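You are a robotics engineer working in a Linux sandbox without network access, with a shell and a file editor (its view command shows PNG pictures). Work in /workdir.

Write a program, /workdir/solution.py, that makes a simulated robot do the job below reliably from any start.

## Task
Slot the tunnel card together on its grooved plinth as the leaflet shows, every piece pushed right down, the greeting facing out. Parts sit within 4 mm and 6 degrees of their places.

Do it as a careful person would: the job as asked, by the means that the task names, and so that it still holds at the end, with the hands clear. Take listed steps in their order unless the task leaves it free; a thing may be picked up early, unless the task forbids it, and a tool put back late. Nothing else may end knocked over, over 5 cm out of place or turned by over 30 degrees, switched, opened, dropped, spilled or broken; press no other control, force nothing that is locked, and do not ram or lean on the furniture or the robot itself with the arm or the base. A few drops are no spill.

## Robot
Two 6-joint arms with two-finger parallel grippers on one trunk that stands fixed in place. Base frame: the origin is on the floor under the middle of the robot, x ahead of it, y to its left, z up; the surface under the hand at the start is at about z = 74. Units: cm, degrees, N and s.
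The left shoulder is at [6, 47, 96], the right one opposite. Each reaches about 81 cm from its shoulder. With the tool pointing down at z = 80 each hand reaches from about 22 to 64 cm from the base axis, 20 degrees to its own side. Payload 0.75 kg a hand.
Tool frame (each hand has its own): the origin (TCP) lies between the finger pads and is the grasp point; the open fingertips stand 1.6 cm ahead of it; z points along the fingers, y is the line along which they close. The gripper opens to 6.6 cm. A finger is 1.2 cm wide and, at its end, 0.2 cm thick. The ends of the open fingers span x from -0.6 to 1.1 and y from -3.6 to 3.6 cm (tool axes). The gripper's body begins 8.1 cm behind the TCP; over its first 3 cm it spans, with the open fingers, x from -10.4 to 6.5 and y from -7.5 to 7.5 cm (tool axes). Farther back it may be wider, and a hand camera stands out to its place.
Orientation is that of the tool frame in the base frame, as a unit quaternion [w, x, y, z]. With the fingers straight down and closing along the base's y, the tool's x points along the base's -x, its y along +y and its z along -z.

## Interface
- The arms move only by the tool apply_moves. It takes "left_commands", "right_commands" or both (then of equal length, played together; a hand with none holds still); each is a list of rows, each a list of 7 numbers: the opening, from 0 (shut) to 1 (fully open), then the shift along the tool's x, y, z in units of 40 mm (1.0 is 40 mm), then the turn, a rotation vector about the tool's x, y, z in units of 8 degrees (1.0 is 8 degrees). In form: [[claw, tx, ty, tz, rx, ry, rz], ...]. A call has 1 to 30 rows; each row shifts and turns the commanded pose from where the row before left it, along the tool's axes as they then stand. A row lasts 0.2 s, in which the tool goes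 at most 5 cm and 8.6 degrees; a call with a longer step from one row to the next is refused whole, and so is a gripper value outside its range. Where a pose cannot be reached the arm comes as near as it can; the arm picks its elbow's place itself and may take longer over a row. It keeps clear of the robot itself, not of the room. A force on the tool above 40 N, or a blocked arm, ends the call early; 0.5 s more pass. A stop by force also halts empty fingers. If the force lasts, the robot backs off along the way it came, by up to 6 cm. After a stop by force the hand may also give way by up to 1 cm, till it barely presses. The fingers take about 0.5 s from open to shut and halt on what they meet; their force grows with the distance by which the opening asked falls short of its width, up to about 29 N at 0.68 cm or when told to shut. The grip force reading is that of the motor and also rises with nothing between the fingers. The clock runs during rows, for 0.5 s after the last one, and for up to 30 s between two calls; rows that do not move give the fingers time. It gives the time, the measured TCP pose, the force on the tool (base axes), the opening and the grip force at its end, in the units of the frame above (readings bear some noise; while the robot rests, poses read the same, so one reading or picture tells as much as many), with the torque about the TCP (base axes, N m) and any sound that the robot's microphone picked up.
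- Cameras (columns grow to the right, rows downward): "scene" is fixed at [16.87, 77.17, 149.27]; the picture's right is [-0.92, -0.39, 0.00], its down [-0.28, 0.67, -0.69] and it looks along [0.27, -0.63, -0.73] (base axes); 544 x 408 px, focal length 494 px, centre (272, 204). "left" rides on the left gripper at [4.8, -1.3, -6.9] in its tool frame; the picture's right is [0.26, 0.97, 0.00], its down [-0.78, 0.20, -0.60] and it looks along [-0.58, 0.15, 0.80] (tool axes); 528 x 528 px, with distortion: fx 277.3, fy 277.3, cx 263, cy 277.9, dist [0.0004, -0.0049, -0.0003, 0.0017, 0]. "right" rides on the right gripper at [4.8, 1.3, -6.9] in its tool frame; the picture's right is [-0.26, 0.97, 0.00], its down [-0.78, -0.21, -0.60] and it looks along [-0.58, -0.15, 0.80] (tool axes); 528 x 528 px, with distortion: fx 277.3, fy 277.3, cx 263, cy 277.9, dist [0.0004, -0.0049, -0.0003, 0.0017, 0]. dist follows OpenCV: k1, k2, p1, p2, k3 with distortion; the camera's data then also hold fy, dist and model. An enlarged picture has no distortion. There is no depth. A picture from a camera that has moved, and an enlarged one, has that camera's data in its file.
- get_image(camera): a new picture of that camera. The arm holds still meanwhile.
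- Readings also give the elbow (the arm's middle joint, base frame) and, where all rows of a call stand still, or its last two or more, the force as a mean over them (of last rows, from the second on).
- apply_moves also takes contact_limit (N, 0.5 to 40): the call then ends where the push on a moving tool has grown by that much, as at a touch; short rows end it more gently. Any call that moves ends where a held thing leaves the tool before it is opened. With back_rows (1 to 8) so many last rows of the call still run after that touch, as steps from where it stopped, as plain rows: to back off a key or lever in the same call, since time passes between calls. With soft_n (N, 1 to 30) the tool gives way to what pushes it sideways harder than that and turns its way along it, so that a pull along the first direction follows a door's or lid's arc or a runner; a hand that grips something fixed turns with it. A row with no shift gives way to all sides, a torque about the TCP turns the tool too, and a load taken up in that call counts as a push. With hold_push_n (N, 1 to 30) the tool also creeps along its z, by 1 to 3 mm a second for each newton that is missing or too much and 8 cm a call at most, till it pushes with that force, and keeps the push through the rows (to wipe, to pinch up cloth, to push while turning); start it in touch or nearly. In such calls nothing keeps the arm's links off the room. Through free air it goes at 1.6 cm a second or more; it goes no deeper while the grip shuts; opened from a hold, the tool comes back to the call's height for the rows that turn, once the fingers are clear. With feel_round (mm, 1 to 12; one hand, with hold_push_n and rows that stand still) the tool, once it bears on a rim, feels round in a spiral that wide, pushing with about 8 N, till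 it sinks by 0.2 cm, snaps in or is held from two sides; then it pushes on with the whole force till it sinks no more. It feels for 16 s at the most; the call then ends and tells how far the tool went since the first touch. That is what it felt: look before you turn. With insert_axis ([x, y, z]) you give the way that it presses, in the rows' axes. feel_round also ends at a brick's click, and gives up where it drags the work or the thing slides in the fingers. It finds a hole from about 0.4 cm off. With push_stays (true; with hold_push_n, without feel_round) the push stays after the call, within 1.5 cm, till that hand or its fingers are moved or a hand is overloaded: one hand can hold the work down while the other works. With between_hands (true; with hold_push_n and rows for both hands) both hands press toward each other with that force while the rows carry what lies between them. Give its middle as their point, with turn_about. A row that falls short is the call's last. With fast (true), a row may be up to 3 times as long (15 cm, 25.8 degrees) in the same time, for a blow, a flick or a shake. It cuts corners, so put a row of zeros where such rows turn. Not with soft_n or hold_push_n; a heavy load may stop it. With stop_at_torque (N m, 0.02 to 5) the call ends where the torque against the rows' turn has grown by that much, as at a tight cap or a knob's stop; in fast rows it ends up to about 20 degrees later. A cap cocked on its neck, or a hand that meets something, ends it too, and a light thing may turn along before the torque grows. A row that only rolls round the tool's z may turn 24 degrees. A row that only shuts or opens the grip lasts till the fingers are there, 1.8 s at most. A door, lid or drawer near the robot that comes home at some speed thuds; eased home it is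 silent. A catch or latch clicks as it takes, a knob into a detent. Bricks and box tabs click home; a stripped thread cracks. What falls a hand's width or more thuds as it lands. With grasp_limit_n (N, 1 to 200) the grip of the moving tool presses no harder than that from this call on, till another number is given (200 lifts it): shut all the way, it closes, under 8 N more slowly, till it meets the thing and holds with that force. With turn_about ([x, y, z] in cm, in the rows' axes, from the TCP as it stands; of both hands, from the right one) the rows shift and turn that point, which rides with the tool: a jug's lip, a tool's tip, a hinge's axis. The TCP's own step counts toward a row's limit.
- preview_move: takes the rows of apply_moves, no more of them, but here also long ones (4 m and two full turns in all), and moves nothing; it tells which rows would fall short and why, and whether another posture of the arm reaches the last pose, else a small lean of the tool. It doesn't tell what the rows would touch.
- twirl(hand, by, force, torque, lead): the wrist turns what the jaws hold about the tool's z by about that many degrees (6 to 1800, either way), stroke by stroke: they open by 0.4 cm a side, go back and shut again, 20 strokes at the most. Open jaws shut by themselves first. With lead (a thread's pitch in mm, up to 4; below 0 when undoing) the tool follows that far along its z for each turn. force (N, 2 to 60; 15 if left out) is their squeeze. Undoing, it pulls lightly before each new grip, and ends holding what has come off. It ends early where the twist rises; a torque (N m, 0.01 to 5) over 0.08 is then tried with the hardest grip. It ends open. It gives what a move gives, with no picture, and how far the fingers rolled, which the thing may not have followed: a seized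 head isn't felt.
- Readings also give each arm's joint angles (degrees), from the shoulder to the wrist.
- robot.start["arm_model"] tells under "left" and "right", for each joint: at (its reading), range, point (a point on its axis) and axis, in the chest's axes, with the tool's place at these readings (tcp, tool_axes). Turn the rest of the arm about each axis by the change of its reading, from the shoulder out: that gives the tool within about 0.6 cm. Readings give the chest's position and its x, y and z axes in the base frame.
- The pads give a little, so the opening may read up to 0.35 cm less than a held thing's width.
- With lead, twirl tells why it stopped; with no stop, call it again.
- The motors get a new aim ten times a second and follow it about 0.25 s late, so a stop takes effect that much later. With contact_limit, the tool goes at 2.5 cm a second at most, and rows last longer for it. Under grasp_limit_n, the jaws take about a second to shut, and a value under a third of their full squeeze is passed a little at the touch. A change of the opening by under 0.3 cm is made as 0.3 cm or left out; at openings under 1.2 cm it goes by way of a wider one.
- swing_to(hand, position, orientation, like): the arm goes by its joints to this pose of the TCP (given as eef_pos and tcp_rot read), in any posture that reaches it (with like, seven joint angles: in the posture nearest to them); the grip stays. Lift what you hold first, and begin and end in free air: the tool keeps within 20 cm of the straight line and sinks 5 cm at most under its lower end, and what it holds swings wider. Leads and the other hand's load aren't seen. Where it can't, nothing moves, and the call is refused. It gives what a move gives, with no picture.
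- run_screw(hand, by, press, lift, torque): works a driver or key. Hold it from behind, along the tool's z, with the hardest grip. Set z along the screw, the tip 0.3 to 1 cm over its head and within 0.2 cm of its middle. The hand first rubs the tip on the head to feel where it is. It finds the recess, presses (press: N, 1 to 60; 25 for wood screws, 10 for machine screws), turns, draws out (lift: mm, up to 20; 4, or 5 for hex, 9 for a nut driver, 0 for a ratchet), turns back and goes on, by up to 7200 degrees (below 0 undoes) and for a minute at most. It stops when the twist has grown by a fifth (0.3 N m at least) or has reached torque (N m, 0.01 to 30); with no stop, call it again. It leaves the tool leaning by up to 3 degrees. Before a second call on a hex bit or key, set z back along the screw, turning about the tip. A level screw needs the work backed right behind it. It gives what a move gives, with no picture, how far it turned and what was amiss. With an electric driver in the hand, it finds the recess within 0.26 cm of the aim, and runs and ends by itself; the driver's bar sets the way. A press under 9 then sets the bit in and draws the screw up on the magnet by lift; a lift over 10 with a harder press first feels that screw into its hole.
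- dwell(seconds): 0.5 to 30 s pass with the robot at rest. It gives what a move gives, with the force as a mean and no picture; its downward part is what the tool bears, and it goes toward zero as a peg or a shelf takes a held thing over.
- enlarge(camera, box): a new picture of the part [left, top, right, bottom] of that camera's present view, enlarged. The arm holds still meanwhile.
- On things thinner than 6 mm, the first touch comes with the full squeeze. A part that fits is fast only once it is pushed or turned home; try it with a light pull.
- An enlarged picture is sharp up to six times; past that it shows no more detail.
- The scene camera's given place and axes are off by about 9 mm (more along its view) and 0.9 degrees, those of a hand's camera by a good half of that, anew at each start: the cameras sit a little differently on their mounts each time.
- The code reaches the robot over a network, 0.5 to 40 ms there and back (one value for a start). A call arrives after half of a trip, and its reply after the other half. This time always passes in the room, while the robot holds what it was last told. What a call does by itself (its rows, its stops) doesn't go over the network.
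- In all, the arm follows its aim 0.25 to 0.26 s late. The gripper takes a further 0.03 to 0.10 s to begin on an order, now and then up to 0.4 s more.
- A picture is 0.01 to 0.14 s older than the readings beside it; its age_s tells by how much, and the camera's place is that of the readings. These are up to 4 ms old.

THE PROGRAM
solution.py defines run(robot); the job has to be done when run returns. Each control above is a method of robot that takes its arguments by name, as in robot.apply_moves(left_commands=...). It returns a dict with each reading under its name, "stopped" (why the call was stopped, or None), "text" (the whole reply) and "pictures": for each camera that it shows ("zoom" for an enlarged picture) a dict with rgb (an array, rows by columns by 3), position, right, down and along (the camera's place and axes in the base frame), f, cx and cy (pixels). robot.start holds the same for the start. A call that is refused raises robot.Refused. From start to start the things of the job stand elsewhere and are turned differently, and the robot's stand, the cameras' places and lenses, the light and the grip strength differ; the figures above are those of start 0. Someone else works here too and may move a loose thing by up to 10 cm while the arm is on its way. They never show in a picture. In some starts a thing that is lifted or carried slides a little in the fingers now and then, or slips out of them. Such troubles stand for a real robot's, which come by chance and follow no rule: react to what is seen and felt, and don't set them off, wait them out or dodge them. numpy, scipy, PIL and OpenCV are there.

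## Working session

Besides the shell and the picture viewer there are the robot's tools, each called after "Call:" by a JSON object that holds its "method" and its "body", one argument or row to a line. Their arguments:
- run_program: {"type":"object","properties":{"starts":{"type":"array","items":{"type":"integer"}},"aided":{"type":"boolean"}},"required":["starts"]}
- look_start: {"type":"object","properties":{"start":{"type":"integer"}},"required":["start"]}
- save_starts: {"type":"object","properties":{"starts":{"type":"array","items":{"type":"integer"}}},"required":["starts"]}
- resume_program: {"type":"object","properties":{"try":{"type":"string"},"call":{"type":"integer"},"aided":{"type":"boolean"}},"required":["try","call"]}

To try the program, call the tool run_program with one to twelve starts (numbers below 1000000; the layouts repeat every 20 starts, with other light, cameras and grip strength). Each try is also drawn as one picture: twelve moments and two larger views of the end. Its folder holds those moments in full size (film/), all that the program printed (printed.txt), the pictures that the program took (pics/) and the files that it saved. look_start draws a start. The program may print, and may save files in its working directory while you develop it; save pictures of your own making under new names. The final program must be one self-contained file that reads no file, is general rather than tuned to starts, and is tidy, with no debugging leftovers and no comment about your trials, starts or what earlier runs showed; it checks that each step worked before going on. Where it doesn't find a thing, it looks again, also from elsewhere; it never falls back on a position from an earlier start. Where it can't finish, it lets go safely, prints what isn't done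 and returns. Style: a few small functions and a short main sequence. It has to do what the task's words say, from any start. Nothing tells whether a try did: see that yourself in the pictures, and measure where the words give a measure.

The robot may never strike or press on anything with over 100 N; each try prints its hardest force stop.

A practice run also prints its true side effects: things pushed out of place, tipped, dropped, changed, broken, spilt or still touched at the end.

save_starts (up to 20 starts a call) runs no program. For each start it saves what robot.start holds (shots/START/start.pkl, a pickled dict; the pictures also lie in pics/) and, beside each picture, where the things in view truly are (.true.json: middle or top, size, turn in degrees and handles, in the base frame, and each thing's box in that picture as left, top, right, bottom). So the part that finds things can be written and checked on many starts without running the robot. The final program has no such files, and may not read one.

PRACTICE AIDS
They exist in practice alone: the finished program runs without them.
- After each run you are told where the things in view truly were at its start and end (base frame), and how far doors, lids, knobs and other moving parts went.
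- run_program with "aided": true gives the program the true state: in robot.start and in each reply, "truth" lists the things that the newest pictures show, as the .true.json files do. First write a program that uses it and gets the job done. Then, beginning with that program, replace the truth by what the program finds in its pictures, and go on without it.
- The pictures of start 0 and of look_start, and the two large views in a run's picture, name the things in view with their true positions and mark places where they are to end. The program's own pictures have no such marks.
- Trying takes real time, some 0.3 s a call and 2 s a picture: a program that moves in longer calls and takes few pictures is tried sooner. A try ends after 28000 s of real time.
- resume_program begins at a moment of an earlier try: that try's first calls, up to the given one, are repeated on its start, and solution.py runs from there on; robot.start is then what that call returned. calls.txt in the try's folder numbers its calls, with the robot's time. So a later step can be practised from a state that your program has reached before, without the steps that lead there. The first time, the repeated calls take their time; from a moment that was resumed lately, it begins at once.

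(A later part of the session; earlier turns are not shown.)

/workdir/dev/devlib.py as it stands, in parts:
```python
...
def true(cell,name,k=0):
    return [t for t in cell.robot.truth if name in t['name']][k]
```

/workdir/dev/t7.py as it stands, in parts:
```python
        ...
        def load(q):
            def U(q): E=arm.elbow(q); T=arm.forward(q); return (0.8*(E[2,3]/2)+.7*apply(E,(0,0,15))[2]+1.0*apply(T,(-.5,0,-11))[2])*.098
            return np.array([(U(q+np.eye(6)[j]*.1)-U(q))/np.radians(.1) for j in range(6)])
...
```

```bash
cd /workdir; cat src/k_insert.py src/z_main.py; cat dev/build.sh dev/mkres.sh dev/ed.py; ls dev
```

```text
# ---------------------------------------------------------------- seating a piece

SEATED = np.array([0.33, 0.22, 0.33])
HOLD_SPREADS = [(0.1, 0.05, 0.1, 0.7, 0.7, 0.7), (0.25, 0.25, 0.15, 1, 1, 2), (0.7, 0.7, 0.15, 1, 1, 7)]


def check_held(arm):
    if not arm.gripping:
        raise Trouble(f"the {arm.load.name} is not in the fingers")


def refit_plinth(cell, view, blockers=()):
    """Measures the plinth in a view; tells whether it is seen about where it was."""
    shape = Plinth(cell.seated())
    found = fit([view], shape, cell.plinth, (0.4, 0.4, 0.1, 0.2, 0.2, 1.5), blockers)
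    print('P', round(found.least, 2), untwist(inv(cell.plinth) @ found.pose)[[0, 1, 5]], end=' ')
    if found.least > 0.4:
        cell.plinth = level(found.pose, found.pose[2, 3])
    return found.least > 0.4


def seat_view(cell, watcher, piece, T):
    """The watcher's picture of the plinth and of a piece that has about the pose T."""
    view = watcher.look(np.vstack([rim(piece.kind, T), rim(BARE_PLINTH, cell.plinth)]))
    view.blockers += cell.blockers(watcher, ["plinth", piece.name])
    if not refit_plinth(cell, view, [piece.kind.body.at(T)]):
        raise Trouble("the plinth is not where it was")
    return view


def measure(cell, arm):
    """Measures how the piece lies in the fingers; gives its pose in its seat's frame."""
    piece = arm.load
    arm.play([arm.aim], rest=1)
    check_held(arm)
    views = [arm.look(), seat_view(cell, cell.other(arm), piece, arm.tool @ arm.hold)]
    views[0].blockers += cell.blockers(arm, ["plinth"])
    pinch = shift(*apply(inv(arm.hold), (0, 0, TIP)))
    shape, guess = Group([(piece.kind, inv(pinch))]), arm.tool @ arm.hold @ pinch
    fits = [fit(views, shape, guess, spread, [BARE_PLINTH.body.at(cell.plinth)]) for spread in HOLD_SPREADS]
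    found = fits[np.argmax([f.share - 0.06 * rank for rank, f in enumerate(fits)])]
    print('C', np.array([f.share for f in fits]), untwist(inv(guess) @ found.pose), end=' ')
    if found.share < 0.45:
        raise Trouble(f"the {piece.name} is not seen in the fingers")
    arm.hold = inv(arm.tool) @ found.pose @ inv(pinch)
    print('at', untwist(inv(cell.plinth @ piece.seat) @ arm.tool @ arm.hold))
    return inv(cell.plinth @ piece.seat) @ arm.tool @ arm.hold


def feet(piece, T):
    """Where a piece's two lower corners are from their places, for its pose T in its seat's frame."""
    corners = np.array([(-piece.kind.foot, 0, 0), (piece.kind.foot, 0, 0)])
    return apply(T, corners) - corners


def bring(cell, put):
    """Sets the other camera to watch the seat and brings the piece over it."""
    arm, watcher, piece = put.arm, cell.other(put.arm), put.arm.load
    over = piece.seat @ piece.tipped(put.side, 0.4, 0.2, 1.2, piece.kind.tip)
    watch_seat(cell, watcher, piece, put)
    seat_view(cell, watcher, piece, arm.tool @ arm.hold)
    T = cell.plinth @ over @ inv(arm.hold)
    cell.travel(arm, arm.joints_for(T @ shift(z=-1.5)), 0)
    arm.move(T, step=0.8)
    measure(cell, arm)


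def catch_groove(cell, put, way, press):
    """Draws one corner lightly over the plinth, toward the front (way 1) or the back, till it drops
    into the groove; then slides it to the groove's end."""
    arm, piece, side = put.arm, put.arm.load, put.side
    corner = (side * piece.kind.foot, 0, 0)

    def tool(inward, back, height, lean=2.0):
        return cell.plinth @ piece.seat @ piece.tipped(side, inward, back * way, height, piece.kind.tip,
                                                       lean * way) @ inv(arm.hold)

    def height():
        return apply(inv(cell.plinth @ piece.seat) @ arm.tool @ arm.hold, corner)[1] - piece.depth

    arm.settle(tool(0.4, 0.2, 0.3), tool(0.4, 0, -0.5), apply(arm.hold, corner))
    arm.move(tool(0.4, 0.2, -press), step=0.2)
    top = np.clip(height(), -0.04, 0.08)
    print(apply(inv(cell.plinth @ piece.seat) @ arm.tool @ arm.hold, corner)[[2, 1]] - (0, piece.depth), end='')
    for back in np.arange(0.05, -0.8, -0.12):
        if height() < top - 0.07:
            break
        arm.move(tool(0.4, back, -press - 0.05), step=0.06)
        print(apply(inv(cell.plinth @ piece.seat) @ arm.tool @ arm.hold, corner)[[2, 1]] - (0, piece.depth), end='')
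    print('sweep', round(back, 2), round(top, 2), round(height(), 2), end=' ')
    arm.move(tool(0.4, 0, -0.5, 0), step=0.15)
    print(round(height(), 2))
    if height() < -0.12:
        arm.move(tool(-0.1, 0, -0.5, 0), step=0.15)
        if apply(measure(cell, arm), corner)[1] < piece.depth - 0.12:
            return True
    arm.move(tool(0.4, 0, 1.0), step=0.4)
    measure(cell, arm)
    return False


def slot_in(cell, put):
    """Catches the groove with one corner, lowers the other one into it and pushes the piece down."""
    arm, piece, tip = put.arm, put.arm.load, put.arm.load.kind.tip
    if not any(catch_groove(cell, put, way, press) for way, press in ((1, 0.25), (-1, 0.3), (1, 0.45))):
        raise Trouble(f"the {piece.name} does not find its groove")
    for inward in (-0.1, -0.25, -0.4):
        arm.move(*(cell.plinth @ piece.seat @ piece.tipped(put.side, inward, 0, -0.5, angle) @ inv(arm.hold)
                   for angle in np.linspace(tip * 0.75, 0, 4)), step=0.15)
        if feet(piece, measure(cell, arm))[:, 1].max() < piece.depth - 0.15:
            break
    else:
        raise Trouble(f"the {piece.name} rides on the end of its groove")
    arm.move(cell.plinth @ piece.seat @ shift(y=put.short or -0.4) @ inv(arm.hold), step=0.2)


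def lower_strip(cell, put):
    """Lowers a strip into the notches, circles it a little where it catches, and sets the frames upright by it."""
    arm, piece = put.arm, put.arm.load

    def tool(height, radius=0.0, angle=0.0):
        return cell.plinth @ piece.seat @ shift(radius * np.cos(angle), height, radius * np.sin(angle)) @ inv(arm.hold)

    def place():
        return (inv(cell.plinth @ piece.seat) @ arm.tool @ arm.hold)[:3, 3]

    arm.settle(tool(piece.depth + 0.2), tool(0))
    for height in np.linspace(piece.depth - 0.4, put.short or -0.2, 5):
        arm.move(tool(height), step=0.15)
        for radius in (0.25, 0.45, 0.6):
            print(round(height, 2), place(), arm.force[2])
            if place()[1] < max(height, 0) + 0.25:
                break
            arm.move(*(tool(height, radius, angle) for angle in np.arange(0, 7, 0.8)), tool(height), step=0.12)
    if feet(piece, measure(cell, arm))[:, 1].max() > put.short + 0.3:
        raise Trouble(f"the {piece.name} does not go down")
    lead = 0.0
    for _ in range(5):
        if abs(place()[0]) < 0.1:
            break
        lead -= 0.7 * place()[0]
        arm.move(tool(put.short or -0.05, lead), step=0.06)
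        print('centre', place())


def inspect(cell, watcher, piece):
    """Measures a piece that stands at its seat; gives how far its lower corners are from their places."""
    view = seat_view(cell, watcher, piece, cell.plinth @ piece.seat)
    found = fit([view], piece.kind, cell.plinth @ piece.seat, (0.1, 0.3, 0.05, 1.5, 0.3, 1.5),
                [BARE_PLINTH.body.at(cell.plinth)])
    off = feet(piece, inv(cell.plinth @ piece.seat) @ found.pose)
    print('inspect', round(found.share, 2), off.ravel())
    if found.share < 0.4:
        raise Trouble(f"the {piece.name} is not seen in its place")
    piece.pose = found.pose
    return off


def watch_seat(cell, watcher, piece, put):
    """Sets a camera to watch a piece's seat, out of the way of the hand that comes there."""
    outline = np.vstack([rim(piece.kind, cell.plinth @ piece.seat @ shift(y=1.5)), rim(BARE_PLINTH, cell.plinth)])
    coming = put.arm.bodies(put.arm.joints_for(cell.plinth @ piece.seat @ shift(y=1.5) @ put.tool), 0, laden=False)
    cell.watch(watcher, outline, heading(cell.plinth) + 90 + watcher.sign * (10 if piece.kind.tip else 50), 35, 30, coming)


def push_home(cell, piece):
    """Takes hold of a piece that stands too high in its place and pushes it down; gives the arm that watched."""
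    puts = [put for put in puttings(cell, piece, grasps(cell, piece)) if put.seat is piece.seat and not put.short]
    if not puts:
        raise Trouble(f"no way to push the {piece.name} down")
    put = min(puts, key=lambda p: p.cost)
    cell.park(put.arm)
    watch_seat(cell, cell.other(put.arm), piece, put)
    close_on(cell, put, piece, piece.pose, 1.1)
    put.arm.move(cell.plinth @ piece.seat @ shift(y=-0.5) @ inv(put.arm.hold), step=0.2)
    let_go(put.arm, RELEASE_OPENING)
    piece.state = "standing"
    return cell.other(put.arm)


def put_in(cell, piece):
    """Takes a piece from where it is, seats it and checks it."""
    planned = plan(cell, piece)
    if planned is None:
        raise Trouble(f"no way to seat the {piece.name}")
    take, put, place = planned
    print('\n==', piece.name, take.arm.side, put.arm.side, round(put.cost, 2), put.side, put.short, cell.robot.n)
    if piece.state == "loose":
        cell.park(cell.other(take.arm))
        locate_piece(cell, take.arm, piece)
    if piece.state != "held":
        pick(cell, take, piece)
    if place is not None:
        hand_over(cell, take.arm, put, place)
    piece.seat = put.seat
    bring(cell, put)
    (slot_in if piece.kind.tip else lower_strip)(cell, put)
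    let_go(put.arm, RELEASE_OPENING)
    piece.state, piece.pose = "standing", cell.plinth @ piece.seat
    off = inspect(cell, cell.other(put.arm), piece)
    if off[:, 1].max() > SEATED[1]:
        off = inspect(cell, push_home(cell, piece), piece)
    if np.any(abs(off) > SEATED):
        raise Trouble(f"the {piece.name} is not right down in its place")
    piece.state = "seated"


# ---------------------------------------------------------------- the job

def recover(cell):
    """Gets the hands clear after a step has failed, and finds the plinth anew."""
    for arm in cell.arms:
        if arm.load and not arm.gripping:
            arm.load.state = "loose"
            let_go(arm, RELEASE_OPENING)
        elif arm.tool[2, 3] < PLINTH_TOP + 14:
            arm.move(shift(z=3.5) @ arm.tool, step=0.6)
        cell.park(arm)
    locate_plinth(cell, next(arm for arm in cell.arms if not arm.load))
    face_plinth(cell, leeway=2.0)


def seat(cell, piece):
    for attempt in range(5):
        try:
            if attempt:
                recover(cell)
            return put_in(cell, piece)
        except Trouble as trouble:
            print(f"Trying again: {trouble}.")
    raise Trouble(f"the {piece.name} could not be seated")


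def run(robot):
    cell = Cell(robot)
    try:
        calibrate(cell)
        survey(cell)
        face_plinth(cell)
        for piece in cell.pieces:
            seat(cell, piece)
    except Trouble as trouble:
        print(f"Given up: {trouble}.")
    for arm in cell.arms:
        cell.park(arm)
#!/bin/bash
cd /workdir; if [ -n "$1" ]; then cat src/*.py dev/devlib.py dev/$1.py > solution.py; else cat src/*.py > solution.py; fi; python3 -m py_compile solution.py && wc -l solution.py
#!/bin/bash
# usage: mkres.sh TRY CK [N pieces]  -> builds solution.py that resumes from that checkpoint
cd /workdir; cat dev/full.py > dev/res.py; cat >> dev/res.py <<F
def run(robot):
    cell=restore(robot,'/workdir/runs/$1/ck_$2.pkl')
    def job():
        try:
            for piece in [p for p in cell.pieces if p.state!='seated'][:${3:-1}]: seat(cell,piece)
        except Trouble as t: print('Given up',t)
    logged(job,robot)
F
dev/build.sh res; python3 -c "
import pickle; print('call',pickle.load(open('/workdir/runs/$1/ck_$2.pkl','rb'))['n'])"
def sub(f,a,b):
    p='/workdir/src/'+f+'.py'; s=open(p).read(); assert s.count(a)==1,(f,s.count(a),a); open(p,'w').write(s.replace(a,b))
def span(f,a,b,new):
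    """replace from the start of a up to the start of b (b=None: to the end)"""
    p='/workdir/src/'+f+'.py'; s=open(p).read(); assert s.count(a)==1,(f,s.count(a),a); i=s.index(a); j=len(s) if b is None else s.index(b,i+1)
    open(p,'w').write(s[:i]+new+s[j:])
build.sh
cal0.pkl
cal13.pkl
cal3.pkl
devlib.py
e1.py
e2.py
e3.py
e4.py
e5.py
ed.py
full.py
holders.pkl
lib0.py
lib1.py
m1.py
m2.py
m3.py
m4.py
mkres.sh
mont.py
off.py
pl.pkl
res.py
sh.py
t1.py
t10.py
t11.py
t12.py
t13.py
t14.py
t15.py
t16.py
t17.py
t18.py
t19.py
t2.py
t20.py
t3.py
t4.py
t5.py
t6.py
t7.py
t8.py
t9.py
vis0.py
vis1.py
x1.py
x2.py
x3.py
x4.py
x5.py
x6.py
x7.py
x8.py
x9.py
```

```bash
cd /workdir; cat dev/devlib.py dev/full.py dev/off.py dev/t9.py dev/sh.py; ls runs | tail -30
```

```text
# ---- dev only
import os, pickle, time, sys
from PIL import Image
np.set_printoptions(precision=2, suppress=True, linewidth=170)
class Proxy:
    def __init__(s, robot, n=0): s._r=robot; s.n=n; s.start=robot.start; s.Refused=robot.Refused; s.truth=robot.start.get('truth')
    def __getattr__(s, name):
        f=getattr(s._r,name)
        def call(**kw):
            r=f(**kw); s.n+=1
            if r.get('truth'): s.truth=r['truth']
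            return r
        return call
def freeze(o):
    if isinstance(o,(list,tuple)): return type(o)(freeze(x) for x in o)
    if isinstance(o,dict): return {k:freeze(v) for k,v in o.items()}
    if isinstance(o,Proxy): return None
    if isinstance(o,Arm): return ('@arm',o.side)
    if type(o).__name__ in ('View','Body','Piece','Fit'): return ('@obj',type(o).__name__,freeze({k:v for k,v in o.__dict__.items() if k not in('kind',)}))
    return o
def thaw(o,cell=None):
    if isinstance(o,tuple) and len(o) and isinstance(o[0],str):
        if o[0]=='@arm': return cell.arms[o[1]=='right']
        if o[0]=='@obj':
            c=globals()[o[1]]; x=c.__new__(c); x.__dict__.update(thaw(o[2],cell))
            if o[1]=='Piece': x.kind=KINDS[PIECES[x.name][0]]
            return x
    if isinstance(o,(list,tuple)): return type(o)(thaw(x,cell) for x in o)
    if isinstance(o,dict): return {k:thaw(v,cell) for k,v in o.items()}
    return o
def checkpoint(cell,name):
    d=dict(n=cell.robot.n,cell=freeze({k:v for k,v in cell.__dict__.items() if k!='arms'}),arms=[freeze(a.__dict__) for a in cell.arms])
    pickle.dump(d,open(f'ck_{name}.pkl','wb')); print('CHECKPOINT',name,cell.robot.n)
def restore(robot,path):
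    d=pickle.load(open(path,'rb')); cell=Cell.__new__(Cell); cell.arms=[Arm.__new__(Arm),Arm.__new__(Arm)]
    for a,x in zip(cell.arms,d['arms']): a.__dict__.update(thaw(x,cell))
    cell.__dict__.update(thaw(d['cell'],cell))
    cell.robot=Proxy(robot,d['n']) if robot else None
    for a in cell.arms: a.robot=cell.robot
    return cell
def keep(name,view):
    pickle.dump(freeze(view),open(name+'.pkl','wb')); Image.fromarray(view.rgb.astype('uint8')).save(name+'.png')
def load(path): return thaw(pickle.load(open(path,'rb')))
def draw(view,items,name,blockers=(),k=2):
    im=cv2.resize(view.rgb.astype('uint8'),None,fx=k,fy=k,interpolation=cv2.INTER_CUBIC)
    for shape,T in items:
        e=shape.edges(apply(inv(T),view.camera[:3,3])); P=apply(T,e[:,:3]); ok=view.sees(P,blockers)
        for p in (view.pixels(P)[ok]+.5)*k-.5: cv2.circle(im,tuple(int(round(c*16)) for c in p),14,(0,255,0),-1,cv2.LINE_AA,4)
    Image.fromarray(im).save(name)
def true(cell,name,k=0):
    return [t for t in cell.robot.truth if name in t['name']][k]
import traceback
_run=run; _seat=seat; _look=Arm.look; _Cell=Cell; CELL=[]
def tpose(t):
    return shift(*t['centre'])@turn('z',t['yaw'])
def report(cell):
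    tr=cell.robot.truth
    if not tr: return ''
    P=[t for t in tr if 'plinth' in t['name']]
    if not P: return 'no plinth'
    P=shift(z=1.2)@tpose(P[0]); out=[]
    for p in cell.pieces:
        c=[t for t in tr if t['name'].split()[0]==p.name.split()[0] or ('strip' in p.name and 'strip' in t['name'])]
        if not c: out.append(p.name[:3]+'?'); continue
        want=apply(p.seat,(0,p.kind.height/2,0)); e,t=min(((apply(inv(P),t['centre'])-want,t) for t in c),key=lambda x:norm(x[0]))
        yaw=wrap(t['yaw']-heading(P@p.seat)); yaw=wrap(2*yaw)/2 if 'strip' in p.name else yaw
        out.append(f"{p.name[:3]} {norm(e):.2f}"+(f"{e}" if 0.2<norm(e)<3 else '')+(f" t{t['tilt']}" if t['tilt']>1 else '')+(f" y{yaw:.0f}" if abs(yaw)>2.5 else ''))
    return ' '.join(out)
def seat(cell,piece):
    CELL[:]=[cell]; checkpoint(cell,piece.name[:5].strip()); _seat(cell,piece)
def look(s,*a):
    v=_look(s,*a); v.rgb=np.asarray(v.rgb,'uint8'); pickle.dump(freeze(v),open(f'v{s.robot.n}.pkl','wb'))
    if s.robot.truth: open('truth.txt','a').write(f"{s.robot.n} "+'; '.join(f"{t['name'][:6]} {t['centre']} {t['yaw']} {t['tilt']}" for t in s.robot.truth if 'yaw' in t and 'tilt' in t and 'centre' in t)+'\n')
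    return v
Arm.look=look
def logged(job,robot):
    out=sys.stdout; log=open('log.txt','w'); sys.stdout=log
    try: job()
    except Exception as e:
        traceback.print_exc(file=log); print('Given up: CRASH',repr(e))
    finally:
        sys.stdout=out; log.close(); t=open('log.txt').read().split('\n')
        print('\n'.join(l[l.find('Trying'):][14:150] for l in t if 'Trying' in l)); print('\n'.join(l[l.find('Given'):] for l in t if 'Given' in l))
        if CELL and robot.start.get('truth') is not None:
            CELL[0].robot.get_image(camera='scene'); r=report(CELL[0]); print(r); open('log.txt','a').write('REPORT '+r+'\n')
def run(robot):
    logged(lambda:_run(Proxy(robot)),robot)
import glob
exec(''.join(open(f).read() for f in sorted(glob.glob('/workdir/src/*.py')))+open('/workdir/dev/devlib.py').read())
def grid(view,T,half,scale,step=1.0):
    im=np.nan_to_num(view.plan(T,half,scale)); im=(255*(im/255)**.75).astype('uint8')[::-1].copy(); ov=im.copy()
    H,W=im.shape[:2]
    for x in np.arange(-int(half[0]),half[0],step):
        u=int(round((x+half[0])*scale-.5)); cv2.line(ov,(u,0),(u,H),(255,0,0) if x==0 else (0,255,255),1); cv2.putText(im,'%g'%x,(u+2,12),0,.4,(255,255,0))
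    for y in np.arange(-int(half[1]),half[1],step):
        v=int(round((half[1]-y)*scale-.5)); cv2.line(ov,(0,v),(W,v),(255,0,0) if y==0 else (0,255,255),1); cv2.putText(im,'%g'%y,(2,v-2),0,.4,(255,255,0))
    return cv2.addWeighted(im,.7,ov,.3,0)
def stack(ims,name='/workdir/pics/a.png',cols=1):
    h=max(i.shape[0] for i in ims); w=max(i.shape[1] for i in ims)
    if cols==1: out=np.vstack([np.pad(i,((0,4),(0,w-i.shape[1]),(0,0))) for i in ims])
    else:
        ims=[np.pad(i,((0,h+4-i.shape[0]),(0,w+4-i.shape[1]),(0,0))) for i in ims]; ims+=[ims[0]*0]*(-len(ims)%cols)
        out=np.vstack([np.hstack(ims[k:k+cols]) for k in range(0,len(ims),cols)])
    Image.fromarray(out).save(name)
import json
def layout(s):
    class Rb: pass
    rb=Rb(); rb.start=pickle.load(open(f'/workdir/shots/{s}/start.pkl','rb')); T={}
    for f in glob.glob(f'/workdir/shots/{s}/pics/*.true.json'):
        for t in json.load(open(f))['things']: T[t['name']]=t
    cell=Cell(rb); b=T['grey project board']; p=T['grooved plinth']
    cell.board=shift(*b['centre'])@turn('z',b['yaw']); cell.plinth=shift(*p['centre'][:2],77.5)@turn('z',p['yaw'])
    cell.pieces=[Piece(n,cell.board@shift(*HOLDERS[k][1:])) for n,k in zip(PIECES,(0,4,2,3,1,5,6,9,8,7))]
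    for a in cell.arms: a.joints=a.aim=HOME
    return cell
exec(open('/workdir/dev/off.py').read())
def desc(g):
    t=apply(g.tool,(0,0,TIP)); return f"{g.arm.side[0]}{t[0]:+.1f}/{np.degrees(np.arctan2(-g.tool[0,2],-g.tool[1,2])):+.0f}{'c' if g.tool[0,0]>0 else 'h'}"
for s in range(20):
    cell=layout(s); cell.plinth=cell.board@shift(np.clip(cell.board[1,3],-2,3.5),-5.5,2.4); row=[]; t0=time.time()
    for p in cell.pieces:
        r=plan(cell,p)
        if r is None: row.append('NONE')
        else:
            a,b,H=r; row.append((desc(a)+'>' if H is not None else '')+desc(b)+('S' if b.short else '')+f" {b.cost:.1f}"); p.seat=b.seat
        p.state='seated'
    print(s,' | '.join(row),round(time.time()-t0))
exec(open('/workdir/dev/off.py').read())
# usage: sh.py run first last [size]
R=glob.glob(f'runs/{sys.argv[1]}*')[0]; a,b=int(sys.argv[2]),int(sys.argv[3]); z=int(sys.argv[4]) if len(sys.argv)>4 else 330; ims=[]
for k in range(a,b+1):
    if os.path.exists(f'{R}/v{k}.pkl'):
        v=load(f'{R}/v{k}.pkl'); up=v.camera[:3,:3].T@(0,0,1); n=int(round(np.arctan2(up[0],-up[1])/np.pi*2))
        im=np.rot90(cv2.resize(v.rgb.astype('uint8'),(z,z),interpolation=cv2.INTER_AREA),n).copy(); cv2.putText(im,str(k),(4,16),0,.6,(0,255,0),2); ims.append(im)
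stack(ims,cols=min(len(ims),max(1,1400//z)))
026_start9
027_start9
028_start20
028_start24
028_start31
028_start33
029_start40
029_start41
029_start42
029_start43
029_start44
029_start45
029_start46
029_start47
029_start48
029_start49
029_start50
029_start51
030_start40
030_start41
030_start42
030_start43
030_start44
030_start45
030_start46
030_start47
031_start41
032_start41
033_start43
034_start41
```

View /workdir/start0/pics/000_scene.png

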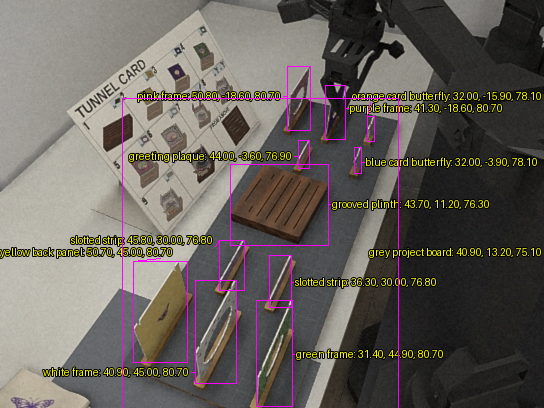

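```bash
cd /workdir; time python3 dev/t9.py
```

```text
0 l-5.1/-45h 0.0 | r+5.1/+45c 0.3 | l-5.1/-45h 0.3 | r+5.1/+45c 0.3 | l-5.1/-45h 0.3 | l-0.6/+10c 0.5 | l-0.6/+10c 0.5 | l-0.9/-45h 0.2 | r+0.9/+55c 0.1 | r-1.0/+10cS 1.3 3
1 l-5.1/-45h 0.0 | r+5.1/+45c 0.3 | l-5.1/-45h 0.3 | r+5.1/+45c 0.3 | l-5.1/-45h 0.3 | l+0.6/-10h 0.5 | l-0.6/+10c 0.5 | l-0.9/-45h 0.3 | r+0.9/+55c 0.1 | r+1.0/-0h 0.6 3
2 l-5.1/-45h 0.0 | r+5.1/+45c 0.3 | l-5.1/-45h 0.3 | r+5.1/+45c 0.3 | l-5.1/-45h 0.3 | l+0.6/-10h 0.5 | l-0.6/+10c 0.5 | l-0.9/-45h 0.3 | r+0.9/+55c 0.1 | r+1.0/-0h 0.6 4
3 l-5.1/-45h 0.0 | l-5.1/-45h 0.3 | l-5.1/-45h 0.3 | r+5.1/+45c 0.3 | l-5.1/-45h 0.3 | l-0.6/+10c 0.5 | l-0.6/+10c 0.5 | l-0.9/-45h 0.3 | r+0.9/+55c 0.1 | l+1.0/-0h 0.7 4
4 l-5.1/-45h 0.0 | r+5.1/+45c 0.3 | l-5.1/-45h 0.3 | r+5.1/+45c 0.3 | l-5.1/-45h 0.3 | l-0.6/+10c 0.5 | l+0.6/-30hS 0.8 | r+0.9/+45c>l-0.9/-55h 0.1 | r+0.9/+55c 0.1 | r+1.0/-0h 0.6 3
5 l-5.1/-45h 0.0 | r+5.1/+45c 0.3 | l-5.1/-45h 0.3 | r+5.1/+45c 0.3 | l-5.1/-45h 0.3 | l-0.6/+10c 0.5 | l+0.6/-20h 0.5 | r+0.9/+45c>l-0.9/-55h 0.1 | r+0.9/+55c 0.1 | r+1.0/-0h 0.6 4
6 l-5.1/-45h 0.0 | r+5.1/+45c 0.3 | l-5.1/-45h 0.3 | r+5.1/+45c 0.3 | l-5.1/-45h 0.3 | l-0.6/+10c 0.5 | l-0.6/+10c 0.5 | l-0.9/-45h 0.2 | r+0.9/+55c 0.1 | r+1.0/-0h 0.7 5
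7 l-5.1/-45h 0.0 | l-5.1/-45h 0.3 | l-5.1/-45h 0.3 | r+5.1/+45c 0.3 | l-5.1/-45h 0.3 | l-0.6/+10c 0.5 | l-0.6/+10c 0.5 | l-0.9/-45h 0.2 | r+0.9/+55c 0.1 | l+1.0/-5h 0.9 4
8 l-5.1/-45h 0.0 | r+5.1/+45c 0.3 | l-5.1/-45h 0.3 | r+5.1/+45c 0.3 | l-5.1/-45h 0.3 | l+0.6/-10h 0.5 | l+0.6/-10h 0.5 | l-0.9/-45h 0.2 | r+0.9/+55c 0.1 | r+1.0/-0h 0.9 4
9 l-5.1/-45h 0.0 | r+5.1/+45c 0.3 | l-5.1/-45h 0.3 | r+5.1/+45c 0.3 | l-5.1/-45h 0.3 | l-0.6/+10c 0.5 | l-0.6/+20c 0.5 | r+0.9/+45c>l-0.9/-55c 0.2 | r+0.9/+55h 0.2 | r+1.0/-0h 0.6 4
10 l-5.1/-45h 0.0 | l-5.1/-45h 0.3 | l-5.1/-45h 0.3 | r+5.1/+45c 0.3 | l-5.1/-45h 0.3 | l-0.6/+10c 0.5 | l-0.6/+10c 0.5 | l-0.9/-45h 0.2 | r+0.9/+55c 0.1 | l+1.0/-5h 0.8 4
11 l-5.1/-45h 0.0 | r+5.1/+45c 0.3 | l-5.1/-45h 0.3 | r+5.1/+45c 0.3 | l-5.1/-45h 0.3 | l-0.6/+10c 0.5 | l-0.6/+10c 0.5 | l-0.9/-45h 0.3 | r+0.9/+55c 0.1 | r+2.6/+58c>l-1.0/+5c 0.7 5
12 l-5.1/-45h 0.0 | r+5.1/+45c 0.3 | l-5.1/-45h 0.3 | r+5.1/+45c 0.3 | l-5.1/-45h 0.3 | l-0.6/+10c 0.5 | l+0.6/-10h 0.5 | l-0.9/-45h 0.2 | r+0.9/+55c 0.2 | r+1.0/-0h 0.8 3
13 l-5.1/-45h 0.0 | r+5.1/+45c 0.3 | l-5.1/-45h 0.3 | r+5.1/+45c 0.3 | l-5.1/-45h 0.3 | l-0.6/+10c 0.5 | l+0.6/-40hS 0.9 | r+0.9/+45c>l-0.9/-55h 0.1 | r+0.9/+55c 0.1 | r+1.0/-0h 0.6 4
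14 l-5.1/-45h 0.0 | r+5.1/+45c 0.3 | l-5.1/-45h 0.3 | r+5.1/+45c 0.3 | l-5.1/-45h 0.3 | l-0.6/+10c 0.5 | l+0.6/-20h 0.5 | r+0.9/+45c>l-0.9/-55c 0.2 | r+0.9/+55h 0.2 | r+1.0/-0h 0.6 4
15 l-5.1/-45h 0.0 | r+5.1/+45c 0.3 | l-5.1/-45h 0.3 | r+5.1/+45c 0.3 | l-5.1/-45h 0.3 | l-0.6/+10c 0.5 | l-0.6/+10c 0.5 | l-0.9/-45h 0.2 | r+0.9/+55c 0.1 | r-1.0/+15cS 1.6 6
16 l-5.1/-45h 0.0 | r+5.1/+45c 0.3 | l-5.1/-45h 0.3 | r+5.1/+45c 0.3 | l-5.1/-45h 0.3 | l-0.6/+10c 0.5 | l+0.6/-30hS 0.8 | r+0.9/+45c>l-0.9/-55h 0.1 | r+0.9/+55c 0.1 | r+1.0/-0h 0.6 5
17 l-5.1/-45h 0.0 | r+5.1/+45c 0.3 | l-5.1/-45h 0.3 | r+5.1/+45c 0.3 | l-5.1/-45h 0.3 | l-0.6/+10c 0.5 | l+0.6/-20h 0.5 | r+0.9/+45c>l-0.9/-55h 0.1 | r+0.9/+55c 0.1 | r+1.0/-0h 0.6 5
18 l-5.1/-45h 0.0 | r+5.1/+45c 0.3 | l-5.1/-45h 0.3 | r+5.1/+45c 0.3 | l-5.1/-45h 0.3 | l-0.6/+10c 0.5 | l+0.6/-10h 0.5 | r+0.9/+45c>l-0.9/-55h 0.1 | r+0.9/+55c 0.1 | r+1.0/-0h 1.0 3
19 l-5.1/-45h 0.0 | r+5.1/+45c 0.3 | l-5.1/-45h 0.3 | r+5.1/+45c 0.3 | l-5.1/-45h 0.3 | l-0.6/+10c 0.5 | l-0.6/+10c 0.5 | l-0.9/-45h 0.2 | r+0.9/+55c 0.1 | r-1.0/+15cS 1.6 5
real	1m23.407s
user	1m23.422s
sys	0m0.104s
```

```bash
cd /workdir; cat > /tmp/y.py <<'E'
import json,glob
for s in range(20):
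    T={}
    for f in glob.glob(f'/workdir/shots/{s}/pics/*.true.json'):
        for t in json.load(open(f))['things']: T[t['name']]=t
    b=T['grey project board']['yaw']
    print(s,round(b),{k[:6]:round((t.get('yaw',0)-b+180)%360-180) for k,t in T.items() if k!='grey project board'})
E
python3 /tmp/y.py
```

```text
0 -90 {'groove': 177, 'yellow': 0, 'purple': 0, 'green ': 0, 'pink f': 0, 'white ': 0, 'slotte': 0, 'orange': 0, 'blue c': 0, 'greeti': 0}
1 -91 {'groove': -179, 'yellow': 0, 'purple': 0, 'green ': 0, 'pink f': 0, 'white ': 0, 'slotte': 0, 'orange': 0, 'blue c': 0, 'greeti': 0}
2 -89 {'groove': 7, 'yellow': 0, 'purple': 0, 'green ': 0, 'pink f': 0, 'white ': 0, 'slotte': 0, 'orange': 0, 'blue c': 0, 'greeti': 0, 'tunnel': 5}
3 -90 {'groove': 85, 'yellow': 0, 'purple': 0, 'green ': 0, 'pink f': 0, 'white ': 0, 'slotte': 0, 'orange': 0, 'blue c': 0, 'greeti': 0, 'tunnel': -1}
4 -91 {'groove': 0, 'yellow': 0, 'purple': 0, 'green ': 0, 'pink f': 0, 'white ': 0, 'slotte': 0, 'orange': 0, 'blue c': 0, 'greeti': 0, 'tunnel': 0}
5 -90 {'groove': -169, 'yellow': 0, 'purple': 0, 'green ': 0, 'pink f': 0, 'white ': 0, 'slotte': 0, 'orange': 0, 'blue c': 0, 'greeti': 0, 'tunnel': 7}
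6 -90 {'groove': 0, 'yellow': 0, 'purple': 0, 'green ': 0, 'pink f': 0, 'white ': 0, 'slotte': 0, 'orange': 0, 'blue c': 0, 'greeti': 0, 'tunnel': -3}
7 -91 {'groove': -99, 'yellow': 0, 'purple': 0, 'green ': 0, 'pink f': 0, 'white ': 0, 'slotte': 0, 'orange': 0, 'blue c': 0, 'greeti': 0}
8 -90 {'groove': -83, 'yellow': 0, 'purple': 0, 'green ': 0, 'pink f': 0, 'white ': 0, 'slotte': 0, 'orange': 0, 'blue c': 0, 'greeti': 0, 'tunnel': 5}
9 -90 {'groove': 0, 'yellow': 0, 'purple': 0, 'green ': 0, 'pink f': 0, 'white ': 0, 'slotte': 0, 'orange': 0, 'blue c': 0, 'greeti': 0, 'tunnel': 5}
10 -91 {'groove': 81, 'yellow': 0, 'purple': 0, 'green ': 0, 'pink f': 0, 'white ': 0, 'slotte': 0, 'orange': 0, 'blue c': 0, 'greeti': 0, 'tunnel': -2}
11 -91 {'groove': 82, 'yellow': 0, 'purple': 0, 'green ': 0, 'pink f': 0, 'white ': 0, 'slotte': 0, 'orange': 0, 'blue c': 0, 'greeti': 0, 'tunnel': 10}
12 -91 {'groove': 118, 'yellow': 0, 'purple': 0, 'green ': 0, 'pink f': 0, 'white ': 0, 'slotte': 0, 'orange': 0, 'blue c': 0, 'greeti': 0, 'tunnel': -4}
13 -90 {'groove': -109, 'yellow': 0, 'purple': 0, 'green ': 0, 'pink f': 0, 'white ': 0, 'slotte': 0, 'orange': 0, 'blue c': 0, 'greeti': 0}
14 -90 {'groove': 0, 'yellow': 0, 'purple': 0, 'green ': 0, 'pink f': 0, 'white ': 0, 'slotte': 0, 'greeti': 0, 'tunnel': -8}
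15 -90 {'groove': -110, 'yellow': 0, 'purple': 0, 'green ': 0, 'pink f': 0, 'white ': 0, 'slotte': 0, 'orange': 0, 'blue c': 0, 'greeti': 0, 'tunnel': -5}
16 -90 {'groove': 10, 'yellow': 0, 'purple': 0, 'green ': 0, 'pink f': 0, 'white ': 0, 'slotte': 0, 'orange': 0, 'blue c': 0, 'greeti': 0, 'tunnel': 0}
17 -92 {'groove': 135, 'yellow': 0, 'purple': 0, 'green ': 0, 'pink f': 0, 'white ': 0, 'slotte': 0, 'orange': 0, 'blue c': 0, 'greeti': 0, 'tunnel': 3}
18 -89 {'groove': 166, 'yellow': 0, 'purple': 0, 'green ': 0, 'pink f': 0, 'white ': 0, 'slotte': 0, 'orange': 0, 'blue c': 0, 'greeti': 0}
19 -91 {'groove': 121, 'yellow': 0, 'purple': 0, 'green ': 0, 'pink f': 0, 'white ': 0, 'slotte': 0, 'orange': 0, 'blue c': 0, 'greeti': 0, 'tunnel': 10}
```

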